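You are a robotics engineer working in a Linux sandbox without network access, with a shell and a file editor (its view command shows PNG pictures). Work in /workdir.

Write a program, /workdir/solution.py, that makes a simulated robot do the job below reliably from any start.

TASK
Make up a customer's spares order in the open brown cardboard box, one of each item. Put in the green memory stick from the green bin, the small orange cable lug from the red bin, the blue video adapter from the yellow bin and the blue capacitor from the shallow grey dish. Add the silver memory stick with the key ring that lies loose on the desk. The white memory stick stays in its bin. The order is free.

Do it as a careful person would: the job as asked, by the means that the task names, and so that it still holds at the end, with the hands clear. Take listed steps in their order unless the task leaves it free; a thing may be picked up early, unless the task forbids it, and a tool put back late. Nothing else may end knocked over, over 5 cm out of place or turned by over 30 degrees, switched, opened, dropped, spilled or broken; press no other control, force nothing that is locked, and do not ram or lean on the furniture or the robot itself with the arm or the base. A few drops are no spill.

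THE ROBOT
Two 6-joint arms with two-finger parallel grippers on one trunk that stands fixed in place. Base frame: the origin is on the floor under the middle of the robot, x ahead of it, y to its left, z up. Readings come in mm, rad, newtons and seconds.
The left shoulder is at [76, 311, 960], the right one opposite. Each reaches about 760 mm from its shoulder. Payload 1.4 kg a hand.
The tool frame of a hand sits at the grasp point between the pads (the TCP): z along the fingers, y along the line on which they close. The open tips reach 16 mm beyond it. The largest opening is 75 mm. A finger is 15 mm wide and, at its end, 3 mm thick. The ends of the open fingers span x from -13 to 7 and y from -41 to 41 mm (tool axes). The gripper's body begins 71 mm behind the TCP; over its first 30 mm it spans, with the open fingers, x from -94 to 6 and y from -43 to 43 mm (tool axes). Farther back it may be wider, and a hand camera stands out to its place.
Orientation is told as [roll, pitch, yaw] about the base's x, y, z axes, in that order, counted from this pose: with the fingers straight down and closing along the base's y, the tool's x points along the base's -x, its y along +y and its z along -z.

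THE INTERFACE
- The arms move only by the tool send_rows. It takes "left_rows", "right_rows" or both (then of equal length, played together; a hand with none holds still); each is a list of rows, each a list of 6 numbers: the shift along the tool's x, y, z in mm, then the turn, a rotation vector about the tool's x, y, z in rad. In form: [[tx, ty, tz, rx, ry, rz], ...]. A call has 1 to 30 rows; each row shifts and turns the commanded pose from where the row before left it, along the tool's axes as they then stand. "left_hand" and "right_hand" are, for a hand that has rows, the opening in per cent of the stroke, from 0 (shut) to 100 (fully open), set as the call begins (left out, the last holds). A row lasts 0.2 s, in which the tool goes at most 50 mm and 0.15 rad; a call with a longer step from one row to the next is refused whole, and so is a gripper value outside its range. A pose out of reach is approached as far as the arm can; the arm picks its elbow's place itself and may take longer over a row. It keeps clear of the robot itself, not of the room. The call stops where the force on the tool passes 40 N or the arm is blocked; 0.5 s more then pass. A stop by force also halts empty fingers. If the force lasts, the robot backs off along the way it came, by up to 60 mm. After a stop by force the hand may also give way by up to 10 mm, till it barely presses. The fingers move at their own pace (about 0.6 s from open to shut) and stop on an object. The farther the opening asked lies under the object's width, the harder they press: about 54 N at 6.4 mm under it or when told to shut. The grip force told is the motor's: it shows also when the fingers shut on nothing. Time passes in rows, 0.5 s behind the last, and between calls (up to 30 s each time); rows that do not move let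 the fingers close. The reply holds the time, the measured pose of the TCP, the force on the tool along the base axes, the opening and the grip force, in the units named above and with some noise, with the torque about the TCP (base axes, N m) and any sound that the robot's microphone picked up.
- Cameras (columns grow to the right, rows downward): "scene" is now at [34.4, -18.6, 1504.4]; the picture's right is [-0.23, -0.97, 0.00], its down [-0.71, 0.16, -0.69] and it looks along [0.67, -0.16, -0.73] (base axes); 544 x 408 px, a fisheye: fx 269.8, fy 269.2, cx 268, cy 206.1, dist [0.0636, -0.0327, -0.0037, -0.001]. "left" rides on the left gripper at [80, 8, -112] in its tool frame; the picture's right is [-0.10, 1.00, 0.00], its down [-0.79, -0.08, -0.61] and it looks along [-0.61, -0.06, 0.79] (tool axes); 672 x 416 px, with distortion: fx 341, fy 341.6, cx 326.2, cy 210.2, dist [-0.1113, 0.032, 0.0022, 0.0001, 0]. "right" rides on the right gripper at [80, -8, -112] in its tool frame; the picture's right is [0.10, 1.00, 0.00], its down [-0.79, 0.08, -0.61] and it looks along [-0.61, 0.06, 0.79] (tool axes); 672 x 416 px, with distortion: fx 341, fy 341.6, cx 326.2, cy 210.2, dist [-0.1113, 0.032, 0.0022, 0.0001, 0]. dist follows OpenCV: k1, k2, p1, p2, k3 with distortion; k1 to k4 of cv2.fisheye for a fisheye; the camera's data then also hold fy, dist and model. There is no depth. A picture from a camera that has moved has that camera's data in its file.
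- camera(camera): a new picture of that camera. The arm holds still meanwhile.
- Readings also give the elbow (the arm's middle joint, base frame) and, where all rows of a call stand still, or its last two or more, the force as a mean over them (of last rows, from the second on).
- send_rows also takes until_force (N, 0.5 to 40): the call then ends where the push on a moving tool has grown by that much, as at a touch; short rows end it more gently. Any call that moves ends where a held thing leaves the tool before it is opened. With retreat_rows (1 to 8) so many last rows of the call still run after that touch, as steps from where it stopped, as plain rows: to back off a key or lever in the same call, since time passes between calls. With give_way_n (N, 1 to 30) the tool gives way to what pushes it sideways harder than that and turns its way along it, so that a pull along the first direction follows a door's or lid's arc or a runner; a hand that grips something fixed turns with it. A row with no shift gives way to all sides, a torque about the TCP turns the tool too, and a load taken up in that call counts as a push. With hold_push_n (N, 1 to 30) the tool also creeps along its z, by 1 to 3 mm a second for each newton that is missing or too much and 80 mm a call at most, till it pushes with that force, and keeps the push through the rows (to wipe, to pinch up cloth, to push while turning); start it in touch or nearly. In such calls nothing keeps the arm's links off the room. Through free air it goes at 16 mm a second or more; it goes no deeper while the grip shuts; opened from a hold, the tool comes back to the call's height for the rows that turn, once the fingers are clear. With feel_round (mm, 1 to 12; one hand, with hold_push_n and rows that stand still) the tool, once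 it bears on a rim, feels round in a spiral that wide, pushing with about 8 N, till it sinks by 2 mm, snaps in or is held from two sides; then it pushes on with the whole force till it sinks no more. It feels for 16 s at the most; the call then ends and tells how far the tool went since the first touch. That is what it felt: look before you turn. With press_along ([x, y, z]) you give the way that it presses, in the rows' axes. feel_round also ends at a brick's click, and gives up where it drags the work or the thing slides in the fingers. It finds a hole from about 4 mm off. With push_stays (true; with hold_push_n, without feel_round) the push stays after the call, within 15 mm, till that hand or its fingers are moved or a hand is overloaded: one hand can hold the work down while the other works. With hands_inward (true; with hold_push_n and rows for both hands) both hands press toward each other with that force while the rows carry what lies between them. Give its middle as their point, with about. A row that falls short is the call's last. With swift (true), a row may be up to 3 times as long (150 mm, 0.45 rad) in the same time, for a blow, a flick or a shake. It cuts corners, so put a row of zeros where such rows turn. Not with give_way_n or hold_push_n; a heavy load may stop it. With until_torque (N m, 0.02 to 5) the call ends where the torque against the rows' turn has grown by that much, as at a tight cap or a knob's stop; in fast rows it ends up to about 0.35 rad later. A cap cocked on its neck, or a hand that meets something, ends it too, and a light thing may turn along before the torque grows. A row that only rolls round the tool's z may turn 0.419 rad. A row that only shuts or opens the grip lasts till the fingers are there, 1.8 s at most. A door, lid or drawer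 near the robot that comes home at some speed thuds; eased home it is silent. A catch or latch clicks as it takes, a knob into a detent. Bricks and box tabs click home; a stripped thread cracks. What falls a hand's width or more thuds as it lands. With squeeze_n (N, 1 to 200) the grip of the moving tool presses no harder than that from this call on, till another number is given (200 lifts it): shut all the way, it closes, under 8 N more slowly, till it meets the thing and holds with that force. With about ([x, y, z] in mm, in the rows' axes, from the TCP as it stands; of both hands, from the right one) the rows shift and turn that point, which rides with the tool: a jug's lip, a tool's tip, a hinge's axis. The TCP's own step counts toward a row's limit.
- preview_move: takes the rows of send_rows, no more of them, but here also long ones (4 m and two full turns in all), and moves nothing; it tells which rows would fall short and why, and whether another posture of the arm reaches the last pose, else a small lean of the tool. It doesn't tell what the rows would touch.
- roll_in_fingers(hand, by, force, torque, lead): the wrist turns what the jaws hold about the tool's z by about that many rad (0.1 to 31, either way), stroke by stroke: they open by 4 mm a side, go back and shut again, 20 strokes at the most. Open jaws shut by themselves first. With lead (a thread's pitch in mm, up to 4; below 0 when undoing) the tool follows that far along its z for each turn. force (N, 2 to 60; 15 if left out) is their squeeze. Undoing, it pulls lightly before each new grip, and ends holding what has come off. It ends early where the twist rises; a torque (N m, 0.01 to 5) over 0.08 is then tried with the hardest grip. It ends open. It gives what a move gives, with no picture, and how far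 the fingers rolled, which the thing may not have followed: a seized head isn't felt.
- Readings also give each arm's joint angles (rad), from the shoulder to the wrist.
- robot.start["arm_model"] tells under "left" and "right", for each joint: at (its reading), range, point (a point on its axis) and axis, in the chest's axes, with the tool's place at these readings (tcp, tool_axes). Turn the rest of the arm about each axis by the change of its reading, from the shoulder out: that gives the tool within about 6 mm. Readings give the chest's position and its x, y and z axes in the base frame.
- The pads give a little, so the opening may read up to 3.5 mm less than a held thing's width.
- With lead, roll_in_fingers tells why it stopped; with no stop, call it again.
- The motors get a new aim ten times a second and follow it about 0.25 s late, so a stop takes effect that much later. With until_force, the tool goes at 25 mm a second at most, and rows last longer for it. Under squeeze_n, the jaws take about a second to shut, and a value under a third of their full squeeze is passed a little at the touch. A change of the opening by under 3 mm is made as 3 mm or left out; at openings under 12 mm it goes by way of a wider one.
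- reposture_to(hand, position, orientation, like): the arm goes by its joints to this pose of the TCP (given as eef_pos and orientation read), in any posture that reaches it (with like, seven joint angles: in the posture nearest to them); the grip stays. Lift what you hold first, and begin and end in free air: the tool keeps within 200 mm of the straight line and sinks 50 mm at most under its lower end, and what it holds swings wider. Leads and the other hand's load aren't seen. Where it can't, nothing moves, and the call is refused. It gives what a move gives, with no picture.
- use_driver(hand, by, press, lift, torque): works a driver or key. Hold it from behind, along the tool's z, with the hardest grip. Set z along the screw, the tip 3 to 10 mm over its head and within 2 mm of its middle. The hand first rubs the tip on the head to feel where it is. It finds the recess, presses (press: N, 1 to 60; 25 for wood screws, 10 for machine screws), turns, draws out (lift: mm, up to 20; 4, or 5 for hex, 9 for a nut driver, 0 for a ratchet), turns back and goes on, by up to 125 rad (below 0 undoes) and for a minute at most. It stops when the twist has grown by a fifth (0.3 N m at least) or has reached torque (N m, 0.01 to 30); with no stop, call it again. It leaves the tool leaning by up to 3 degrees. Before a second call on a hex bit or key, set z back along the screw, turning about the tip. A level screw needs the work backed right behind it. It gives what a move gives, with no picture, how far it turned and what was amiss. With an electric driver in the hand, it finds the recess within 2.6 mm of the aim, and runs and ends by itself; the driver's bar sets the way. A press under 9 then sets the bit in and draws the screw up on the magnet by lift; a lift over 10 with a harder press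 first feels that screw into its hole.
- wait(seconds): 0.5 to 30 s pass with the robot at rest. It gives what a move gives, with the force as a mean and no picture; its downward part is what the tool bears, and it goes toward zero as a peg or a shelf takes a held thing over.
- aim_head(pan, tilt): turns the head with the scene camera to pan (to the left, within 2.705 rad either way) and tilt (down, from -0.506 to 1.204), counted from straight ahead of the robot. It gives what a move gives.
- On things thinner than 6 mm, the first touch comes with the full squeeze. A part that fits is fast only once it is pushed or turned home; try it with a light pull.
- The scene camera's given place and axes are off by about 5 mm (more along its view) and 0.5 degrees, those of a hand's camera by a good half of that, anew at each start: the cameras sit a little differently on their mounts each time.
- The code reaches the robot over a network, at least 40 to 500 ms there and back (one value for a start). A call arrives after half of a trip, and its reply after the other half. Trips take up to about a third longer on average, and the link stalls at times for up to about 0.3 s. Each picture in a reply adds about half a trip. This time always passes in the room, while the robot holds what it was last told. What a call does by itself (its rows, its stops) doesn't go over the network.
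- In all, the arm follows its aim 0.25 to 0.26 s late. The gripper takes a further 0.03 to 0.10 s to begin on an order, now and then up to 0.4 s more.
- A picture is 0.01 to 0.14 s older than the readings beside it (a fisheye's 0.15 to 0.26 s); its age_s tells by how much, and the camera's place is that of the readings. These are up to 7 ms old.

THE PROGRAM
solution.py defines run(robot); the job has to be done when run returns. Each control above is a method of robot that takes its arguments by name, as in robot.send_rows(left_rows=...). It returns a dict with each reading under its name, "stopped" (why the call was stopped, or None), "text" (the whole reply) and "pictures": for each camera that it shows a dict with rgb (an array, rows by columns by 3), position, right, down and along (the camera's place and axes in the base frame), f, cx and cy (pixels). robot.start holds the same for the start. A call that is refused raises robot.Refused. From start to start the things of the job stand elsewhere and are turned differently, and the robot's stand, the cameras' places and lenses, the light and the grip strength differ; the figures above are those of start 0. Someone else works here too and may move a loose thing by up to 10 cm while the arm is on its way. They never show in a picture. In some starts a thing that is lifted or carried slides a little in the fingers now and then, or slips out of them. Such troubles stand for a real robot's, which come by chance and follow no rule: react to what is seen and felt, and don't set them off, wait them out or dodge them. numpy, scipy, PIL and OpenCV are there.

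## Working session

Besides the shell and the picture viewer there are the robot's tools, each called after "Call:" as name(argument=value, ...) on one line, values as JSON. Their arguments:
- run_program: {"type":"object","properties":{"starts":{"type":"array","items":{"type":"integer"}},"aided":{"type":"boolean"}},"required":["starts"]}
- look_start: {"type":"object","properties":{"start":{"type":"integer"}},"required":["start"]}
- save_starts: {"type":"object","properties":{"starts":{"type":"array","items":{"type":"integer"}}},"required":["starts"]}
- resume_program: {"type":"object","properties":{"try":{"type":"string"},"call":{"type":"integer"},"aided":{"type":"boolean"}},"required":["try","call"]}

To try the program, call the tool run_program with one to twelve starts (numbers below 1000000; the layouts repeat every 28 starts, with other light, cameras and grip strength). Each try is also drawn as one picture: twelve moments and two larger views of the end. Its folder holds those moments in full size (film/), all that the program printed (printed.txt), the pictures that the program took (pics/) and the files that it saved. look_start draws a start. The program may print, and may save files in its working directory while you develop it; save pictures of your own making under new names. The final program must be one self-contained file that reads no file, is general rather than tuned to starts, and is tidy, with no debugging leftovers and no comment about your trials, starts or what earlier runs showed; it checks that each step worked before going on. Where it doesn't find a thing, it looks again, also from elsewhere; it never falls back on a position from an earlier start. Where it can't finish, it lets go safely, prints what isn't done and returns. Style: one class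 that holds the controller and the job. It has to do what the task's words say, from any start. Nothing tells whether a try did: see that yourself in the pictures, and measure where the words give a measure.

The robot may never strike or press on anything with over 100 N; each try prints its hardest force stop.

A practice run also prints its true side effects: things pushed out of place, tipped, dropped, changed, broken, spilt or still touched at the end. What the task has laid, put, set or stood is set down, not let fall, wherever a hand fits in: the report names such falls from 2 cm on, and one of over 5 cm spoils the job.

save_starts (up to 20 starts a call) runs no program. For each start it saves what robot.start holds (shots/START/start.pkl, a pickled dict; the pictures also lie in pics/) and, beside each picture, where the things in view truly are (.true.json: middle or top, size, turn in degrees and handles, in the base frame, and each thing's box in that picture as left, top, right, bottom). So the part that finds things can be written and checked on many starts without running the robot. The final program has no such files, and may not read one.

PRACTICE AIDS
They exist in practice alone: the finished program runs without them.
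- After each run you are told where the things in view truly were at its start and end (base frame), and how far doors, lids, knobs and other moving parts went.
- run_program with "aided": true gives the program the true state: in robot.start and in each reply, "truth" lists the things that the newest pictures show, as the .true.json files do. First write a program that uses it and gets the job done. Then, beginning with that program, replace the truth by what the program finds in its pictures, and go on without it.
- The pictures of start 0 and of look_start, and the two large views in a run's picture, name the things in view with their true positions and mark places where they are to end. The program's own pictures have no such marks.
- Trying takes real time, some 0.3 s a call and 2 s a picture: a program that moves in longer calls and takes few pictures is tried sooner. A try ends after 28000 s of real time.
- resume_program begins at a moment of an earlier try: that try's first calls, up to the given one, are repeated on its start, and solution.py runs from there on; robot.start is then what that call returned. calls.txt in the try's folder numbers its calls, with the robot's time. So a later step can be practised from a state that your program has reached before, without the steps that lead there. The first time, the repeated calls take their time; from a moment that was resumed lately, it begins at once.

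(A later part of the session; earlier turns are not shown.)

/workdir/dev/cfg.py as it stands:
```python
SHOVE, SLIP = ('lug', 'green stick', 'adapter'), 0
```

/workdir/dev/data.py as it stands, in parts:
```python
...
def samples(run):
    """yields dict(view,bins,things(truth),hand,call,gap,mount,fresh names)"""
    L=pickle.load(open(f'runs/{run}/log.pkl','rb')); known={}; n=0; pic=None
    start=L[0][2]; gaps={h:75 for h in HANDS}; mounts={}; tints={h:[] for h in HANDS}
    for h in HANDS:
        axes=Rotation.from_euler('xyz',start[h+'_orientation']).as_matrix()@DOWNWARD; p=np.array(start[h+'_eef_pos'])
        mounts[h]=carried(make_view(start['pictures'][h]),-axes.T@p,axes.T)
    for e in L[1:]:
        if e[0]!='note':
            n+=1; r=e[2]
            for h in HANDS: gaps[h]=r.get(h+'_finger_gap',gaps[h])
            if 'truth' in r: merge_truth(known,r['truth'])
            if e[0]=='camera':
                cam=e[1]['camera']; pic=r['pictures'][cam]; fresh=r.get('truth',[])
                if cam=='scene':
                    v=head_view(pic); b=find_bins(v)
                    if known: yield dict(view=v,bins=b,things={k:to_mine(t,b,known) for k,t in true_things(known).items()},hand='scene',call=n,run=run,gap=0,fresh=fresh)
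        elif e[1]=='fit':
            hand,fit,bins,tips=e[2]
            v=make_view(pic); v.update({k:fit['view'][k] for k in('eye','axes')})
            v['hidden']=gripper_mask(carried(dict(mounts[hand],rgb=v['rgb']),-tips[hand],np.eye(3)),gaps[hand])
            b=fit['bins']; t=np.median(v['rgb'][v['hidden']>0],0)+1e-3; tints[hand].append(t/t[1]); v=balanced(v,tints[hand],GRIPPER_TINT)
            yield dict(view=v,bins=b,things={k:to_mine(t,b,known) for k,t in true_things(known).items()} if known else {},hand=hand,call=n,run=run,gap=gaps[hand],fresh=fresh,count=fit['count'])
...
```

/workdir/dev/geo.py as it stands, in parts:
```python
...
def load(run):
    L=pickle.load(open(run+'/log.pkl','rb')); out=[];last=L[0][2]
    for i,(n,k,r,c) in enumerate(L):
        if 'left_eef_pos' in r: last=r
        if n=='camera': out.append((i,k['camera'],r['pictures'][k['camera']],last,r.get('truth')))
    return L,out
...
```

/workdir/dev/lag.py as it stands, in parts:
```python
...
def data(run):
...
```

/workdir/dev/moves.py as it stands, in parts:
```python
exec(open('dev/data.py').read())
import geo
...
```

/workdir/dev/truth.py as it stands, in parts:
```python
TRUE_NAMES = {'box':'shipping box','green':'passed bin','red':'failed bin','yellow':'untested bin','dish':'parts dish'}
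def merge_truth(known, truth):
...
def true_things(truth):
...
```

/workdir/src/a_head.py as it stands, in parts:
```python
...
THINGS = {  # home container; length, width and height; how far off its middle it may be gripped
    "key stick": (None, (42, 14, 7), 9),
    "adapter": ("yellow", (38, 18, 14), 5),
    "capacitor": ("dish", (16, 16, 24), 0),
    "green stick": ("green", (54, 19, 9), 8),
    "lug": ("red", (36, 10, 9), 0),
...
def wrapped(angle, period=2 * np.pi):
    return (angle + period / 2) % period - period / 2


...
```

```bash
cd /workdir; grep -h "SHOVE\|plan [a-z ]* \(left\|right\).*tip z" runs/017*/notes.txt | sed 's/array//g' | cut -c1-170; awk '$1>=66 && $1<=108 || $1>=186 && $1<=196' runs/017_start44/notes.txt | grep -v "  go" | cut -c1-170
```

```text
54 t95 SHOVE adapter [ 34.1 -35.5   0. ] (([425.2, -34.1, 795. ]), 'tilt 15', {'gap': 0.0}, (([ 34.1, -35.5,   0. ]), 'tip z 780'))
128 t211 SHOVE green stick [-63.1 -23.1   0. ] (([462.8, 331.5, 781. ]), 'tilt 15', {'gap': 0.0}, (([-71.5, -26.1,   0. ]), 'tip z 766'))
179 t290 SHOVE lug [-10.5 -56.9   0. ] (([618.8, 336.3, 780.2]), 'tilt 15', {'gap': 0.0}, (([-12.2, -65.7,   0. ]), 'tip z 765'))
42 t66 SHOVE adapter [-55.7  25.5   0. ] (([409.1, -96.6, 781. ]), 'tilt 15', {'gap': 0.0}, (([-63.9,  29.3,   0. ]), 'tip z 766'))
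131 t205 SHOVE green stick [65.4  2.3  0. ] (([372.1, 278.7, 780.2]), 'tilt 15', {'gap': 0.0}, (([74.4,  2.6,  0. ]), 'tip z 765'))
188 t316 SHOVE lug [-33.  -56.1   0. ] (([642.9, 284.6, 780.2]), 'tilt 15', {'gap': 0.0}, (([-37.5, -63.8,   0. ]), 'tip z 765'))
57 t105 SHOVE adapter [ 57.8 -32.6   0. ] (([ 409.1, -126.4,  780.2]), 'tilt 15', {'gap': 0.0}, (([ 65.6, -37. ,   0. ]), 'tip z 765'))
251 t394 SHOVE green stick [-69.7 -17.2   0. ] (([460.8, 232.8, 781. ]), 'tilt 15', {'gap': 0.0}, (([-78.5, -19.3,   0. ]), 'tip z 766'))
301 t474 SHOVE lug [ 35.5 -54.1   0. ] (([602.7, 236.8, 779.8]), 'tilt 25', {'gap': 0.0}, (([ 40.4, -61.6,   0. ]), 'tip z 765'))
51 t98 SHOVE adapter [ 60.7 -34.3   0. ] (([461.6, -73.6, 780.2]), 'tilt 15', {'gap': 0.0}, (([ 68.6, -38.7,   0. ]), 'tip z 765'))
137 t253 SHOVE green stick [61.8  2.1  0. ] (([468.2, 281.2, 780.2]), 'tilt 15', {'gap': 0.0}, (([70.8,  2.4,  0. ]), 'tip z 765'))
153 t282 plan green stick left (([554.6, 282.4, 786.4]), 'tilt 45', {'gap': 0.0}, (([-45.,   0.,   0.]), 'tip z 775'))
193 t362 SHOVE lug [ -3.6 -52.5   0. ] (([723.9, 281. , 787.8]), 'tilt 35', {'gap': 0.0}, (([ -3.6, -52.5,   0. ]), 'tip z 775'))
212 t405 plan lug left (([721.5, 238.5, 787.8]), 'tilt 35', {'gap': 0.0}, (([ 0., 45.,  0.]), 'tip z 775'))
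12 t22 plan key stick right (([617.8, -61.1, 774.8]), 'tilt 35', {'gap': 0.0}, (([  0., -93.,   0.]), 'tip z 762'))
63 t104 SHOVE adapter [26.3 28.6  0. ] (([ 424.1, -149.2,  794.2]), 'tilt 15', {'gap': 0.0}, (([26.3, 28.6,  0. ]), 'tip z 779'))
139 t239 SHOVE green stick [64.  11.3  0. ] (([417.2, 216.2, 780.2]), 'tilt 15', {'gap': 0.0}, (([72.8, 12.9,  0. ]), 'tip z 765'))
203 t347 SHOVE lug [-41.9 -58.1   0. ] (([678.3, 228.2, 787.8]), 'tilt 35', {'gap': 0.0}, (([-37.1, -58.7,   1.4]), 'tip z 775'))
67 t122    touch [1.7 4.9 1.9] lag [ 7.2 15.9 31.9] [-6.7, -5.1, 22.5]
71 t130 SETBACK the adapter had to be dragged before it could be gripped
74 t136    retake 47 0.26
75 t136 fit right 117 0.70 [ 0.2  0.7 -0.7] [ 0.3 -0.3 -0.2] tips [ 0.8 -3.   1.5] {'box': (31, 60), 'yellow': (25, 45)}
75 t136 spot adapter r150 L1.12 [ 449.3 -188.4  764. ] 4 yellow   err [13.9  0.4  0. ] 1
75 t136 plan adapter right (array([ 449.5, -190.4,  780. ]), 'tilt 0', {'room': 6.9, 'score': 25.8, 'skew': 0.0, 'gap': 58.0}, '')
77 t142 fit right 83 0.79 [-1.  -1.9 -0.1] [ 0.1  0.  -0.4] tips [ 0.8 -3.   1.5] {'box': (7, 23)}
77 t142 spot adapter r15 L1.03 [ 447.2 -187.8  764. ] 5 yellow   err [-1.6  0.9  0. ] 3
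81 t148    retake 56 0.55
82 t148 fit right 62 0.61 [0.5 0.2 0.5] [ 0.1 -0.1  0. ] tips [ 0.8 -3.   1.5] {'box': (2, 16), 'red': (8, 18)}
82 t148 spot adapter r15 L0.97 [ 447.2 -187.8  764. ] 13 yellow   err [-1.7  0.9  0. ] 11
85 t152    retake 61 0.66
86 t152 fit right 62 0.67 [-0.3  0.2 -0.1] [-0.  -0.1  0. ] tips [ 0.8 -3.   1.5] {'box': (6, 32)}
86 t152 spot adapter r15 L0.87 [ 447.7 -187.8  764. ] 180 yellow   err [-1.4  1.   0. ] -2
88 t157    touch [-2.4 -1.6 -0.8] lag [-3.1 -0.7 11.1] [-5.4, -1.9, 6.5]
90 t160    gap 0 38.0
93 t164 plan release (array([442. ,   7. , 780.3]), 'tilt 0', {'score': 20.2}, '')
96 t168    retake 61 0.39
97 t168 fit right 71 0.46 [ 0.7  1.3 -1.7] [-0.4  0.2  0. ] tips [ 0.8 -3.   1.5] {'box': (20, 91)}
100 t173    retake 47 0.41
101 t173 fit right 65 0.58 [-1.   0.8 -0.3] [-0.  -0.2  0.1] tips [ 0.8 -3.   1.5] {'box': (21, 58)}
105 t180 SETBACK the right arm stopped: stopped in row 5 (right hand): the arm was blocked (hand on something outside); the commanded pose is now the measured one
186 t297    retake 91 0.48
187 t297 fit right 106 0.57 [ 1.1 -0.3 -1. ] [-0.6 -0.2  0. ] tips [ 0.8 -3.   1.5] {'box': (37, 112)}
190 t301    retake 97 0.51
191 t301 fit right 105 0.55 [-0.4  1.  -0.4] [-0.1  0.   0.1] tips [ 0.8 -3.   1.5] {'box': (35, 115)}
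195 t309 SETBACK the right arm stopped: stopped in row 5 (right hand): the force on the tool passed its limit at 40 N (the readings are from after the stop); the commande
```

```bash
cd /workdir; cat > dev/drags.py <<'E'
exec(open('dev/data.py').read())
import re
np.set_printoptions(precision=0,suppress=True,linewidth=200)
for run in sys.argv[1:]:
    L=pickle.load(open(run+'/log.pkl','rb')); known={}; n=0; H={}
    for e in L[1:]:
        if e[0]=='note': continue
        n+=1
        if 'truth' in e[2]: merge_truth(known,e[2]['truth'])
        H[n]=(true_things(known),dict(known))
    lines=open(run+'/notes.txt').read().split('\n')
    for i,l in enumerate(lines):
        m=re.match(r'(\d+) t\d+ (SHOVE|plan) (key stick|green stick|lug|adapter|capacitor) .*tilt (\d+).*array\((\[[^\]]*\])\), .tip z (\d+)',l)
        if not m: continue
        end=next((x for x in lines[i:] if 'SETBACK' in x),'')
        if 'dragged' not in end: continue
        a=int(m[1]); b=min(int(end.split()[0])+3,n); name=m[3]; hb=TRUE_NAMES.get(THINGS[name][0])
        db=np.array(H[b][1][hb]['centre'])-H[a][1][hb]['centre'] if hb and hb in H[a][1] else 0
        print(run[9:],a,m[2],name,'tilt',m[4],'RAKE' if int(m[6])<770 else 'PRESS',m[5].replace(' ',''),'thing-bin',(H[b][0][name]['at']-H[a][0][name]['at']-db)[:2],'turn',int(np.degrees(wrapped(H[b][0][name]['angle']-H[a][0][name]['angle']))),'bin',db)
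E
python3 dev/drags.py runs/017_*; awk '$1>=57 && $1<=70' runs/017_start44/notes.txt | cut -c1-150
```

```text
start31 54 SHOVE adapter tilt 15 PRESS [34.1,-35.5,0.] thing-bin [ 32. -28.] turn 0 bin [0. 0. 0.]
start31 128 SHOVE green stick tilt 15 RAKE [-71.5,-26.1,0.] thing-bin [-12.  -1.] turn 0 bin [-67. -21.   0.]
start31 179 SHOVE lug tilt 15 RAKE [-12.2,-65.7,0.] thing-bin [-4.  0.] turn -6 bin [ -5. -60.   0.]
start39 42 SHOVE adapter tilt 15 RAKE [-63.9,29.3,0.] thing-bin [-7. -1.] turn -13 bin [-52.  27.   0.]
start39 131 SHOVE green stick tilt 15 RAKE [74.4,2.6,0.] thing-bin [0. 0.] turn 0 bin [72. -6.  0.]
start39 188 SHOVE lug tilt 15 RAKE [-37.5,-63.8,0.] thing-bin [0. 0.] turn -1 bin [ -8. -54.   0.]
start44 57 SHOVE adapter tilt 15 RAKE [65.6,-37.,0.] thing-bin [  7. -37.] turn -87 bin [ 14. -16.   0.]
start44 251 SHOVE green stick tilt 15 RAKE [-78.5,-19.3,0.] thing-bin [-16.   1.] turn 1 bin [-61. -15.   0.]
start44 301 SHOVE lug tilt 25 RAKE [40.4,-61.6,0.] thing-bin [ 12. -42.] turn 83 bin [ 14. -16.   0.]
start56 51 SHOVE adapter tilt 15 RAKE [68.6,-38.7,0.] thing-bin [ 13. -31.] turn -63 bin [-1. -8.  0.]
start56 137 SHOVE green stick tilt 15 RAKE [70.8,2.4,0.] thing-bin [0. 0.] turn 0 bin [68.  4.  0.]
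start56 193 SHOVE lug tilt 35 PRESS [-3.6,-52.5,0.] thing-bin [  0. -42.] turn 72 bin [0. 0. 0.]
start56 212 plan lug tilt 35 PRESS [0.,45.,0.] thing-bin [ 5. 12.] turn -63 bin [0. 0. 0.]
start83 12 plan key stick tilt 35 RAKE [0.,-93.,0.] thing-bin [-20. -99.] turn -4 bin 0
start83 63 SHOVE adapter tilt 15 PRESS [26.3,28.6,0.] thing-bin [26. 27.] turn 0 bin [0. 0. 0.]
start83 139 SHOVE green stick tilt 15 RAKE [72.8,12.9,0.] thing-bin [1. 0.] turn 0 bin [75. 10.  0.]
start83 203 SHOVE lug tilt 35 PRESS [-37.1,-58.7,1.4] thing-bin [ -9. -31.] turn 77 bin [0. 0. 0.]
57 t105 fit right 201 0.95 [1.9 2.3 0.4] [ 0.5  0.1 -0.3] tips [ 0.8 -3.   1.5] {}
57 t105 spot adapter r150 L1.14 [ 429.6 -136.9  764. ] 90 yellow   err [ 0.1 -0.4  0. ] 0
57 t105 SHOVE adapter [ 57.8 -32.6   0. ] (array([ 409.1, -126.4,  780.2]), 'tilt 15', {'gap': 0.0}, (array([ 65.6, -37. ,   0. ]), 'tip z 765'))
59 t112 fit right 222 0.91 [-1.1 -1.   2.2] [-0.2 -0.4 -0. ] tips [ 0.8 -3.   1.5] {}
59 t112 spot adapter r15 L1.12 [ 428.7 -137.8  764. ] 270 yellow   err [-0.7 -1.3  0. ] 0
60 t114    go 1 z835 [0.6 2.7 6.7] [ 0.4 -1.  -0. ] lag [0.5 2.7 3.6] [-0.6, 0.3, 2.2] 0.2
61 t114 fit right 172 0.82 [-1.2  0.5 -0.2] [-0.2  0.1  0.2] tips [ 0.8 -3.   1.5] {}
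61 t114 spot adapter r15 L1.13 [ 428.7 -136.9  764. ] 270 yellow   err [-0.6 -0.2  0. ] 0
62 t116    go 1 z810 [-0.5 -0.9 -0.8] [-0.2 -0.   0.2] lag [0.4 1.8 2.6] [-3.1, -1.6, 1.7] 0.2
63 t116 fit right 128 0.79 [0.4 0.  0.2] [-0.  -0.1  0. ] tips [ 0.8 -3.   1.5] {}
63 t116 spot adapter r15 L1.15 [ 428.7 -139.   764. ] 270 yellow   err [-0.5 -2.3  0. ] 0
67 t122    touch [1.7 4.9 1.9] lag [ 7.2 15.9 31.9] [-6.7, -5.1, 22.5]
70 t128    go 2 z814 [ -8.   -8.  -10.4] [-2.   1.4 -0.2] lag [-1.6 -3.7 -8.2] [-0.3, 0.0, -2.2] 0.2
```

```bash
cd /workdir; ls; ls src dev; wc -l src/*.py; cat dev/build.sh; cat dev/cfg.py
```

```text
dev
pics
runs
shots
solution.py
src
start0
view
dev:
all22.sh
base.py
build.sh
calls.py
cfg.py
data.py
drags.py
e1.py
e2.py
ed.py
fit.py
geo.py
kin.py
lag.py
lay.py
mk.py
mont.py
moves.py
old_f_job.py
over.py
pics.py
show.py
src_014
stat.py
t1.py
t10.py
t11.py
t12.py
t13.py
t14.py
t2.py
t20.py
t21.py
t22.py
t23.py
t3.py
t30.py
t31.py
t32.py
t33.py
t34.py
t35.py
t36.py
t37.py
t4.py
t5.py
t6.py
t7.py
t8.py
t9.py
tab.py
tr.py
truth.py
wrap.py

src:
a_head.py
b_kin.py
c_cam.py
d_see.py
e_plan.py
f_job.py
  136 src/a_head.py
  134 src/b_kin.py
  259 src/c_cam.py
  176 src/d_see.py
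  217 src/e_plan.py
  429 src/f_job.py
 1351 total
#!/bin/sh
# usage: build.sh see|final
cd /workdir
join() { for f in "$@"; do cat $f; printf '\n\n'; done; }
if [ "$1" = final ]; then join src/[a-z]_*.py | sed -e :a -e '/^\n*$/{$d;N;ba' -e '}' > solution.py
else join src/[a-z]_*.py dev/cfg.py dev/truth.py dev/wrap.py > solution.py; fi
python3 -c "import ast;ast.parse(open('solution.py').read())"
SHOVE, SLIP = ('lug', 'green stick', 'adapter'), 0
```

```bash
cd /workdir; cat src/a_head.py src/b_kin.py src/c_cam.py
```

```text
"""Make up the spares order: five small things go into the cardboard box.

The head camera finds the containers and tells roughly where each thing lies.
The arms read their pose some degrees off, so every hand picture is fitted to
the containers' outlines, which keeps an error model of that arm up to date.
Grasps and set-downs are chosen from many candidates by reach and clearance,
and both end with a light touch on the surface.

Lengths are in mm, angles in rad, poses are (position, axes) in the base frame.
"""
import itertools

import cv2
import numpy as np
from scipy.linalg import block_diag
from scipy.ndimage import map_coordinates
from scipy.spatial import KDTree
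from scipy.spatial.transform import Rotation

DESK = 760.0
WALL = 4.0
BINS = {  # outer length, width and height
    "box": (240, 190, 70),
    "green": (170, 200, 50),
    "red": (170, 200, 50),
    "yellow": (160, 116, 40),
    "dish": (130, 90, 12),
}
THINGS = {  # home container; length, width and height; how far off its middle it may be gripped
    "key stick": (None, (42, 14, 7), 9),
    "adapter": ("yellow", (38, 18, 14), 5),
    "capacitor": ("dish", (16, 16, 24), 0),
    "green stick": ("green", (54, 19, 9), 8),
    "lug": ("red", (36, 10, 9), 0),
    "white stick": ("green", (54, 19, 9), 0),
}
ORDER = {  # what goes into the box, and where it best lies from the box's middle
    "key stick": (55, -35, 0),
    "adapter": (-15, -50, 0),
    "capacitor": (-75, -50, 0),
    "green stick": (-55, 45, 0),
    "lug": (45, 50, 0),
}
DESK_TINT = np.array([0.87, 1.0, 0.97])  # red, green and blue of the desk and of the grippers, free of a camera's cast
GRIPPER_TINT = np.array([1.03, 1.0, 0.95])
CORD = np.array([[-21.0, 0.0], [-85.0, 30.0]])  # its ends, in the key stick's own axes

HANDS = ("left", "right")
JOINTS = [0, 1, 3, 4, 5, 6]
STRAIGHT_ELBOW = 0.24
STROKE = 75.0
TIP = 16.0
UP = np.array([0.0, 0.0, 1.0])
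DOWNWARD = np.diag([-1.0, 1.0, -1.0])
FINGER_EDGES = (  # outline of one finger in tool axes, y from its inner face
    ((-8.5, 0.0, 13.2), (-43.5, 0.0, -39.8), 20),
    ((5.8, 3.0, 15.2), (7.3, 7.2, -14.8), 14),
    ((7.5, 10.2, -21.8), (7.3, 23.2, -52.8), 14),
    ((3.3, 0.0, 15.5), (-4.7, 0.0, 15.2), 6),
)
MOUNT_ERRORS = np.array(list(itertools.product(np.arange(-7.0, 7.1), repeat=3)))
FINGER_FACE = np.array([(x, 0, z) for z in np.arange(TIP, -12, -2) for x in np.arange(6, 0.68 * (z - TIP) - 6.1, -2)])
FINGER_END = np.array(list(itertools.product((-6, 6), (-3, 3), [TIP])))
TILTS = np.radians([-12, 0, 7, 14, 20, 25, 30, 35, 40, 45])
TRAVEL_HEIGHT = DESK + 110.0  # of the fingertips
AMPLE = 25.0  # more clearance than this counts for nothing
WITHIN_REACH = np.array([620.0, -100.0, DESK])
FAINT, LIKELY, SURE = 0.35, 0.55, 0.8  # degrees of likeness
ATTEMPTS = 9
EMPTY = 4.5  # fingers that shut farther than this hold nothing
RELEASE = 12.0  # how far the fingers open to let go
SQUEEZE = 20.0
PRESS = 4.0  # how far the soft arm aims past a surface to be sure of touching it


# ---------------------------------------------------------------- geometry

def ramp(x, zero, one):
    return np.clip((x - zero) / (one - zero), 0.0, 1.0)


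def wrapped(angle, period=2 * np.pi):
    return (angle + period / 2) % period - period / 2


def rotation(vector):
    return Rotation.from_rotvec(vector).as_matrix()


def rotation_vector(matrix):
    return Rotation.from_matrix(matrix).as_rotvec()


def turn(angle):
    return rotation(np.multiply.outer(angle, UP))


def heading(angle):
    return np.stack([np.cos(angle), np.sin(angle), np.zeros_like(angle)], -1)


def applied(matrix, vector):
    return (matrix @ np.asarray(vector)[..., None])[..., 0]


def hand_axes(yaw, tilt, spin=0.0):
    """Fingers leaning by tilt toward yaw; without spin they close along a level line."""
    return turn(yaw) @ rotation(np.multiply.outer(tilt, [0.0, -1.0, 0.0])) @ turn(spin) @ DOWNWARD


def combinations(*choices):
    return [grid.ravel() for grid in np.meshgrid(*choices, indexing="ij")]


def from_bin(place, points):
    return points @ turn(place[2]).T + [place[0], place[1], DESK]


def into_bin(place, points):
    return (points - np.array([place[0], place[1], DESK])) @ turn(place[2])


def beyond_wall(name, place, points):
    """Level distance from a container's outer wall, negative within it."""
    over = np.abs(into_bin(place, points)[..., :2]) - np.array(BINS[name][:2]) / 2
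    return np.linalg.norm(np.maximum(over, 0), axis=-1) + np.minimum(over.max(-1), 0)


def bin_at(bins, point):
    return next((name for name in bins if beyond_wall(name, bins[name], point) < 0), None)


def floor_at(bins, point):
    return DESK + (WALL if bin_at(bins, point) else 0.0)


# -------------------------------------------------------------------- arms

def make_arm(start, hand):
    """An arm's geometry and its error model.

    The error holds six joint offsets, then a shift of the tool, a turn of the
    tool and a shift of the shoulder. "tips" is where the fingers truly lie
    against the place that the camera's mount would suggest.
    """
    model = start["arm_model"][hand]
    chest, axes = np.array(start["chest position"]), np.array(start["chest axes"]).T
    arm = {
        "at": np.array(model["at"])[JOINTS],
        "range": np.array(model["range"])[JOINTS],
        "points": np.array(model["point"])[JOINTS] @ axes.T + chest,
        "axes": np.array(model["axis"])[JOINTS] @ axes.T,
        "tcp": axes @ model["tcp"] + chest,
        "tool": Rotation.from_matrix(axes @ np.array(model["tool_axes"]).T).as_matrix(),
        "error": np.zeros(15),
        "tips": np.zeros(3),
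        "tints": [],
        "last look": np.full(6, np.inf),
        "votes": -(MOUNT_ERRORS ** 2).sum(1) / 100,
    }
    arm["axes"] /= np.linalg.norm(arm["axes"], axis=1, keepdims=True)
    arm["range"][2, 0] = STRAIGHT_ELBOW + 0.15
    arm["usable"] = arm["range"] + np.outer([0.2, 0.1, 0.22, 0.12, 0.2, 0.12], [1, -1])
    # The joint offsets turn the hand by degrees but shift it by millimetres only.
    doubt = np.diag(np.repeat([0.015, 0.07, 5.0, 0.015, 25.0], 3) ** 2)
    shift = error_effect(arm, arm["at"])[:3]
    gain = doubt @ shift.T @ np.linalg.inv(shift @ doubt @ shift.T + 8.0 ** 2 * np.eye(3))
    arm["doubt"] = doubt - gain @ shift @ doubt
    return arm


def forward(arm, joints, as_read=False):
    """Tool position, axes and Jacobian for joint readings: truly, or as the robot reads them."""
    error = np.zeros(15) if as_read else arm["error"]
    angles = joints - arm["at"] + error[:6]
    axes = np.broadcast_to(np.eye(3), angles.shape[:-1] + (3, 3))
    origin, hinges = error[12:], []
    for i, (point, axis) in enumerate(zip(arm["points"], arm["axes"])):
        hinges.append((axes @ point + origin, axes @ axis))
        step = rotation(np.multiply.outer(angles[..., i], axis))
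        origin, axes = origin + applied(axes, point - step @ point), axes @ step
    tool = axes @ arm["tool"] @ rotation(error[9:12])
    position = axes @ arm["tcp"] + origin + tool @ (error[6:9] + (0 if as_read else arm["tips"]))
    columns = [np.concatenate([np.cross(axis, position - point), axis], -1) for point, axis in hinges]
    return position, tool, np.stack(columns, -1)


def error_effect(arm, joints):
    """How each number of the error model shifts and turns the tool."""
    _, tool, jacobian = forward(arm, joints)
    none = np.zeros((3, 3))
    return np.hstack([jacobian, np.block([[tool, none, np.eye(3)], [none, tool, none]])])


def inverse(arm, position, axes, seed=None, limits="usable"):
    """Joint readings that truly put the tool at these poses, and how far each one misses."""
    if seed is None:
        seed = np.array([0.0, 0.9, 1.1, 1.0, np.pi / 2, 0.0]) + np.zeros(position.shape[:-1] + (6,))
        seed[..., 0] = bearing(arm, position) * np.sign(arm["axes"][0, 2])
    joints = seed + np.zeros(position.shape[:-1] + (6,))
    weight, (low, high) = np.repeat([1.0, 300.0], 3), arm[limits].T
    for _ in range(20):
        place, tool, jacobian = forward(arm, joints)
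        miss = np.concatenate([position - place, rotation_vector(axes @ tool.swapaxes(-1, -2))], -1) * weight
        if np.abs(miss).max() < 0.05:
            break
        transposed = jacobian.swapaxes(-1, -2) * weight
        step = damped_step(transposed, miss)
        at_limit = np.where(step < 0, joints <= low, joints >= high)
        step = damped_step(transposed * ~at_limit[..., None], miss)
        joints = np.clip(joints + step * 0.5 / np.maximum(0.5, np.abs(step).max(-1, keepdims=True)), low, high)
    return joints, np.linalg.norm(miss, axis=-1)


def damped_step(transposed, miss):
    normal = transposed @ transposed.swapaxes(-1, -2) + 50.0 * np.eye(6)
    return np.linalg.solve(normal, transposed @ miss[..., None])[..., 0]


def bearing(arm, position):
    offset = position - arm["points"][0]
    return np.arctan2(offset[..., 1], offset[..., 0])


def hand_points(gap):
    """Points over the fingers, the gripper's body, the camera and the wrist, in tool axes."""
    points = []
    for z in np.linspace(TIP, -70, 9):
        thick, far = np.interp(-z, [-TIP, 18, 55], [3, 8, 25]), -6 - 0.68 * (TIP - z)
        for x, side in itertools.product(np.linspace(8, far, 2 + int(-far / 16)), (-1, 1)):
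            points.append((x, side * (gap / 2 + thick), z))
    half = max(48.0, gap / 2 + 25)
    points += [(x, y, -71) for x in np.linspace(-94, 6, 8) for y in (-half, half)]
    points += [(x, y, z) for x in (-94, 6) for y in np.linspace(-half, half, 7) for z in (-71, -101)]
    points += list(itertools.product((66, 80, 94), (-22, 0, 22), (-126, -98)))
    points += list(np.linspace((10, 0, -135), (66, 0, -115), 5))
    points += [40 * heading(angle) + [0, 0, z] for angle in np.arange(8) * np.pi / 4 for z in (-130, -160, -190)]
    return np.array(points, float)


def clearance(points, bins, things=()):
    """Least distance of each set of points (last two axes) from the walls and the things."""
    room = np.full(points.shape[:-1], AMPLE)
    for name, place in bins.items():
        above = points[..., 2] - DESK - BINS[name][2]
        near = above < AMPLE
        level = np.abs(beyond_wall(name, place, points[near]) + WALL / 2) - WALL / 2
        room[near] = np.minimum(room[near], corner_distance(level, above[near]))
    for thing in things:
        above = points[..., 2] - thing["at"][2] - thing["size"][2]
        near = above < AMPLE
        level = KDTree(footprint(thing)[:, :2]).query(points[near][:, :2], distance_upper_bound=2 * AMPLE)[0] - 3
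        room[near] = np.minimum(room[near], corner_distance(level, above[near]))
    return room.min(-1)


def corner_distance(level, above):
    return np.hypot(np.maximum(level, 0), np.maximum(above, 0)) + np.minimum(np.maximum(level, above), 0)


def footprint(thing, spacing=9.0):
    """Points that cover a thing from above, at the height of its foot."""
    length, width, _ = thing["size"]
    x, y = combinations(*(np.linspace(-side / 2, side / 2, 2 + int(side / spacing)) for side in (length, width)))
    points = np.stack([x, y], -1)
    if thing["name"] == "key stick":
        points = np.vstack([points, np.linspace(*CORD, 2 + int(70 / spacing)) * [1, thing["cord side"]]])
    return np.c_[points, np.zeros(len(points))] @ turn(thing["angle"]).T + thing["at"]


# ----------------------------------------------------------------- cameras

def make_view(picture):
    axes = np.array([picture["right"], picture["down"], picture["along"]], float).T
    rgb = np.asarray(picture["rgb"], np.float32) / 255
    return {
        "eye": np.array(picture["position"], float),
        "axes": Rotation.from_matrix(axes).as_matrix(),
        "focal": np.array([picture["f"], picture.get("fy", picture["f"])]),
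        "centre": np.array([picture["cx"], picture["cy"]]),
        "dist": np.r_[picture.get("dist", []), np.zeros(5)],
        "fisheye": picture.get("model") == "fisheye",
        "rgb": cv2.GaussianBlur(rgb, (0, 0), 0.7),
        "hidden": np.zeros(rgb.shape[:2], np.uint8),
    }


def carried(view, position, axes):
    """The view taken along by a rigid motion."""
    return dict(view, eye=axes @ view["eye"] + position, axes=axes @ view["axes"])


def project(view, points):
    seen = (np.asarray(points, float) - view["eye"]) @ view["axes"]
    flat = seen[..., :2] / np.maximum(seen[..., 2:], 1.0)
    r2, k = (flat ** 2).sum(-1, keepdims=True) + 1e-12, view["dist"]
    if view["fisheye"]:
        angle = np.arctan(np.sqrt(r2))
        flat = flat * angle * np.polyval([k[3], k[2], k[1], k[0], 1], angle ** 2) / np.sqrt(r2)
    else:
        skew, r2 = np.array([k[3], k[2]]), np.minimum(r2, 2.5)
        flat = flat * (np.polyval([k[4], k[1], k[0], 1], r2) + 2 * (flat @ skew)[..., None]) + r2 * skew
    return flat * view["focal"] + view["centre"]


def sample(image, pixels, order=1, outside=0.0):
    return map_coordinates(image, [pixels[..., 1], pixels[..., 0]], order=order, cval=outside)


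def balanced(view, seen, tint):
    """The view without its colour cast, given colours seen on something of a known tint."""
    gain = tint / np.maximum(np.median(seen, 0), 0.01)
    return dict(view, rgb=np.float32(np.minimum(view["rgb"] * gain / gain.mean(), 1)))


def head_view(picture):
    view = make_view(picture)
    pixels = project(view, level_grid([650, -150, DESK], (100, 150), 8.0)).reshape(-1, 2)
    return balanced(view, np.stack([sample(channel, pixels) for channel in cv2.split(view["rgb"])], -1), DESK_TINT)


def hue_saturation_value(rgb):
    return cv2.split(cv2.cvtColor(rgb, cv2.COLOR_RGB2HSV))


def gripper_mask(mount, gap):
    """The pixels that the gripper covers in its own camera (mount: the view in tool axes)."""
    knee = [(8, 0, -18), (8, 8, -18), (-30, 0, -18)]
    tip = [(7, 0, 16), (7, 3, 16), (-7, 0, 16)]
    root = [(8, 24, -54), (8, 27, -68), (8, 0, -68), (-65, 0, -68), (-30, 25, -100)]
    parts = [(np.array(knee + end) + [0, gap / 2, 0]) * [1, side, 1] for end in (tip, root) for side in (-1, 1)]
    parts.append(list(itertools.product((8, -90), (-gap / 2 - 25, 0, gap / 2 + 25), (-66, -76))))
    mask = np.zeros_like(mount["hidden"])
    for part in parts:
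        cv2.fillConvexPoly(mask, cv2.convexHull(np.int32(project(mount, part))), 1)
    return cv2.dilate(mask, np.ones((9, 9), np.uint8))


def finger_votes(mount, gap):
    """How well each possible mounting error lays the fingers' edges on the picture's."""
    smooth = cv2.GaussianBlur(np.sqrt(mount["rgb"]), (0, 0), 1.0)
    slope = np.sqrt((cv2.Sobel(smooth, -1, 1, 0) ** 2 + cv2.Sobel(smooth, -1, 0, 1) ** 2).sum(2))
    edge = np.vstack([np.linspace(*line) for line in FINGER_EDGES]) + [0, gap / 2, 0]
    edges = np.vstack([edge, edge * [1, -1, 1]])
    return sample(np.minimum(16 * slope, 8), project(mount, edges + MOUNT_ERRORS[:, None])).mean(1)


# -------------------------------------------------------------- containers

def bin_colours(view):
    """For each container, how far each pixel has its colour (0 to 1)."""
    hue, saturation, value = hue_saturation_value(view["rgb"])
    hue = wrapped(hue, 360)
    pixels = project(view, level_grid([580, 0, DESK], (220, 480), 8.0))
    bare = (sample(view["hidden"], pixels, 0, 1) == 0) & (sample(saturation, pixels) < 0.35)
    desk = np.percentile(sample(value, pixels[bare]), 35) if bare.sum() > 60 else 0.25

    def band(low, high, soft, least):
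        return ramp(hue, low - soft, low) * ramp(hue, high + soft, high) \
            * ramp(saturation, least - 0.11, least) * ramp(value, 0.06, 0.14)

    return {
        "green": band(105, 158, 15, 0.40),
        "red": band(-15, 13, 6, 0.48),
        "yellow": band(24, 54, 7, 0.69),
        "box": band(19, 42, 6, 0.36) * ramp(saturation, 0.75, 0.67),
        "dish": ramp(saturation, 0.23, 0.16) * ramp(value / min(desk, 0.3), 1.2, 1.7),
    }


def behind_bins(eye, points, bins):
    """Which points the containers hide from the eye; one may see into them from above."""
    hidden = np.zeros(points.shape[:-1], bool)
    for name, place in bins.items():
        length, width, height = BINS[name]
        start, end = into_bin(place, eye), into_bin(place, points)
        ray = end - start + 1e-9
        near = (np.array([-length / 2 - 1, -width / 2 - 1, 0]) - start) / ray
        far = (np.array([length / 2 + 1, width / 2 + 1, height + 1]) - start) / ray
        enters, leaves = np.minimum(near, far).max(-1), np.maximum(near, far).min(-1)
        inner = np.array([length, width]) / 2 - WALL
        through_top = (np.abs(start + enters[..., None] * ray)[..., :2] < inner).all(-1)
        within = (np.abs(end[..., :2]) < inner).all(-1)
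        hidden |= (enters < leaves) & (enters < 1) & (leaves > 0) & ~(through_top & within)
    return hidden


def outline(view, name, bins):
    """A container's outline: points in its own axes, their pixels and the outward normals there."""
    place, middle = bins[name], np.array([0, 0, BINS[name][2] / 2])
    half = np.array(BINS[name]) / 2 - 0.4
    eye = into_bin(place, view["eye"]) - middle
    points, along = [], []
    for axis, first, second in itertools.product(range(3), (-1, 1), (-1, 1)):
        i, j = (axis + 1) % 3, (axis + 2) % 3
        if (first * eye[i] > half[i]) != (second * eye[j] > half[j]):
            for t in np.arange(4 - half[axis], half[axis] - 3.9, 6.0):
                points.append(np.roll([t, first * half[i], second * half[j]], axis) + middle)
                along.append(np.eye(3)[axis])
    points, along = np.array(points), np.array(along)
    world = from_bin(place, points)
    rays = world - view["eye"]
    pixels = project(view, world)
    shown = (rays @ view["axes"][:, 2] > 0.45 * np.linalg.norm(rays, axis=1)) \
        & (sample(view["hidden"], pixels, 0, 1) == 0) \
        & ~behind_bins(view["eye"], world, {other: bins[other] for other in bins if other != name})
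    normals = (project(view, from_bin(place, points + along)) - pixels)[:, ::-1] * [1, -1]
    inward = project(view, from_bin(place, 0.99 * points + 0.01 * middle)) - pixels
    normals *= -np.sign((normals * inward).sum(1, keepdims=True)) / (np.linalg.norm(normals, axis=1)[:, None] + 1e-9)
    return points[shown], pixels[shown], normals[shown]


def find_edges(view, colour, pixels, normals, reach):
    """Where along each normal the container's colour ends, and how clearly."""
    span = max(3, int(0.6 * reach))
    offsets = np.arange(-reach - span, reach + span + 1.0)
    lines = pixels[:, None] + offsets[:, None] * normals[:, None]
    unseen = sample(view["hidden"], lines, 0, 1) > 0
    total = np.cumsum(np.where(unseen, 0, 2 * sample(colour, lines) - 1), 1) / span
    steps, rows = np.arange(span + 1, len(offsets) - span), np.arange(len(pixels))
    inner, outer = total[:, steps - 1] - total[:, steps - 1 - span], total[:, steps] - total[:, steps + span]
    score = np.minimum(inner, outer) / 2 + (inner + outer) / 4
    best = np.argmax(score * (1 - 0.3 * (offsets[steps] / reach) ** 2), 1)
    weight = ramp(score[rows, best], 0.3, 0.8) * (best > 0) * (best < len(steps) - 1)
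    window = steps[best, None] + np.arange(-2, 3)
    profile = np.stack([sample(view["rgb"][..., channel], lines) for channel in range(3)], -1)
    slope = np.linalg.norm(np.gradient(profile, axis=1), axis=2)[rows[:, None], window] ** 3 + 1e-12
    return (slope * offsets[window]).sum(1) / slope.sum(1), weight * ~unseen[rows[:, None], window].any(1)


def fit_bins(view, bins, pivot, doubt, reaches, first=np.zeros(6)):
    """Shift and turn the view about the pivot, and each container, till the outlines match.

    doubt is the covariance of that shift and turn and of each container's place,
    reaches are the search widths (px) of the rounds, first is the first guess.
    """
    colours, scale, unit = bin_colours(view), np.linalg.cholesky(doubt), np.eye(len(doubt))
    free = np.r_[np.linalg.solve(scale[:6, :6], first), np.zeros(len(doubt) - 6)]

    def state(free):
        change = scale @ free
        spin = rotation(change[3:6])
        return (carried(view, pivot + change[:3] - spin @ pivot, spin),
                {name: bins[name] + moved for name, moved in zip(bins, change[6:].reshape(-1, 3))})

    def misses(free):
        moved, places = state(free)
        return np.concatenate([((project(moved, from_bin(places[name], points)) - pixels) * normals).sum(1)
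                               for name, (points, pixels, normals, _) in edges.items()])

    for reach in reaches:
        moved, places = state(free)
        edges = {}
        for name in bins:
            points, pixels, normals = outline(moved, name, places)
            offset, weight = find_edges(view, colours[name], pixels, normals, reach)
            edges[name] = (points, pixels + offset[:, None] * normals, normals, weight)
        weights = np.concatenate([edge[3] for edge in edges.values()])
        start, miss = free, misses(free)
        jacobian = np.array([misses(free + 1e-3 * step) - miss for step in unit]).T * 1e3
        for spread in np.geomspace(reach, max(0.7, reach / 8), 8):
            rest = miss + jacobian @ (free - start)
            trust = weights / (1 + (rest / spread) ** 2) ** 2 / (3 * spread) ** 2
            normal = jacobian.T @ (trust[:, None] * jacobian) + unit
            free = free - np.linalg.solve(normal, jacobian.T @ (trust * rest) + free)
    matched = np.split((np.abs(misses(free)) < 1.5) & (weights > 0),
                       np.cumsum([len(edge[0]) for edge in edges.values()])[:-1])
    moved, places = state(free)
    return {
        "view": moved,
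        "bins": places,
        "change": scale @ free,
        "doubt": scale @ np.linalg.inv(normal) @ scale.T,
        "matched": {name: (int(hits.sum()), len(hits)) for name, hits in zip(bins, matched)},
        "count": int(sum(hits.sum() for hits in matched)),
        "shown": len(weights),
        "share": sum(hits.sum() for hits in matched) / max(1, len(weights)),
    }


def best_fit(view, bins, pivot, doubt):
    """Fit a hand picture, searching as widely as the doubt asks and from more guesses if it matches badly."""
    spreads = np.sqrt(np.diag(doubt))
    reach = np.clip(view["focal"][0] * 2.5 * (spreads[3:6].max() + spreads.max() / 400), 12, 50)
    reaches = np.geomspace(reach, 4, 4 + int(reach / 15)).astype(int)
    fit = fit_bins(view, bins, pivot, doubt, reaches)
    for axis, side in itertools.product(view["axes"].T, (-1.5, 1.5)):
        if fit["share"] > 0.7 or fit["shown"] < 40 or spreads[3:6].max() < 0.02:
            break
        first = side * doubt[:6, 3:6] @ axis / np.sqrt(axis @ doubt[3:6, 3:6] @ axis)
        fit = max(fit, fit_bins(view, bins, pivot, doubt, reaches, first), key=lambda option: option["count"])
    return fit


def astray(fit, least=20, share=0.6):
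    """The containers that are well in view and yet don't match."""
    return [name for name, (hits, shown) in fit["matched"].items() if shown > least and hits < share * shown]


def level_grid(middle, half, cell):
    """World points of a level patch about the middle; rows run along y, columns along x."""
    x, y = np.meshgrid(np.arange(-half[0], half[0], cell), np.arange(-half[1], half[1], cell))
    return np.stack([x, y, np.zeros_like(x)], -1) + middle


def find_bins(view):
    """Place (x, y, turn) of each container that the head camera's picture shows."""
    colours, bins, cell = bin_colours(view), {}, 5.0
    for name, (length, width, height) in BINS.items():
        grid = level_grid([560, 0, DESK + height / 2], (360, 720), cell)
        colour = sample(colours[name], project(view, grid))
        guesses = []
        for angle in np.radians(np.arange(-90, 90, 15)):
            beyond = beyond_wall(name, [0, 0, angle], level_grid([0, 0, 0], (200, 200), cell))
            inside, ring = beyond < -4, (beyond > height / 3) & (beyond < height / 3 + 25)
            score = cv2.filter2D(colour, -1, np.float32(inside / inside.sum() - ring / ring.sum()))
            best = np.unravel_index(score.argmax(), score.shape)
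            guesses.append((score[best], *grid[best][:2], angle))
        score, *place = max(guesses)
        if score > 0.3:
            bins[name] = np.array(place)
    if not bins:
        return bins
    spreads = np.r_[np.repeat([1.0, 0.002], 3), np.tile([20, 20, 0.2], len(bins))]
    fit = fit_bins(view, bins, view["eye"], np.diag(spreads ** 2), (10, 7, 5, 4))
    return {name: place for name, place in fit["bins"].items()
            if fit["matched"][name][0] > 0.45 * fit["matched"][name][1]}
```

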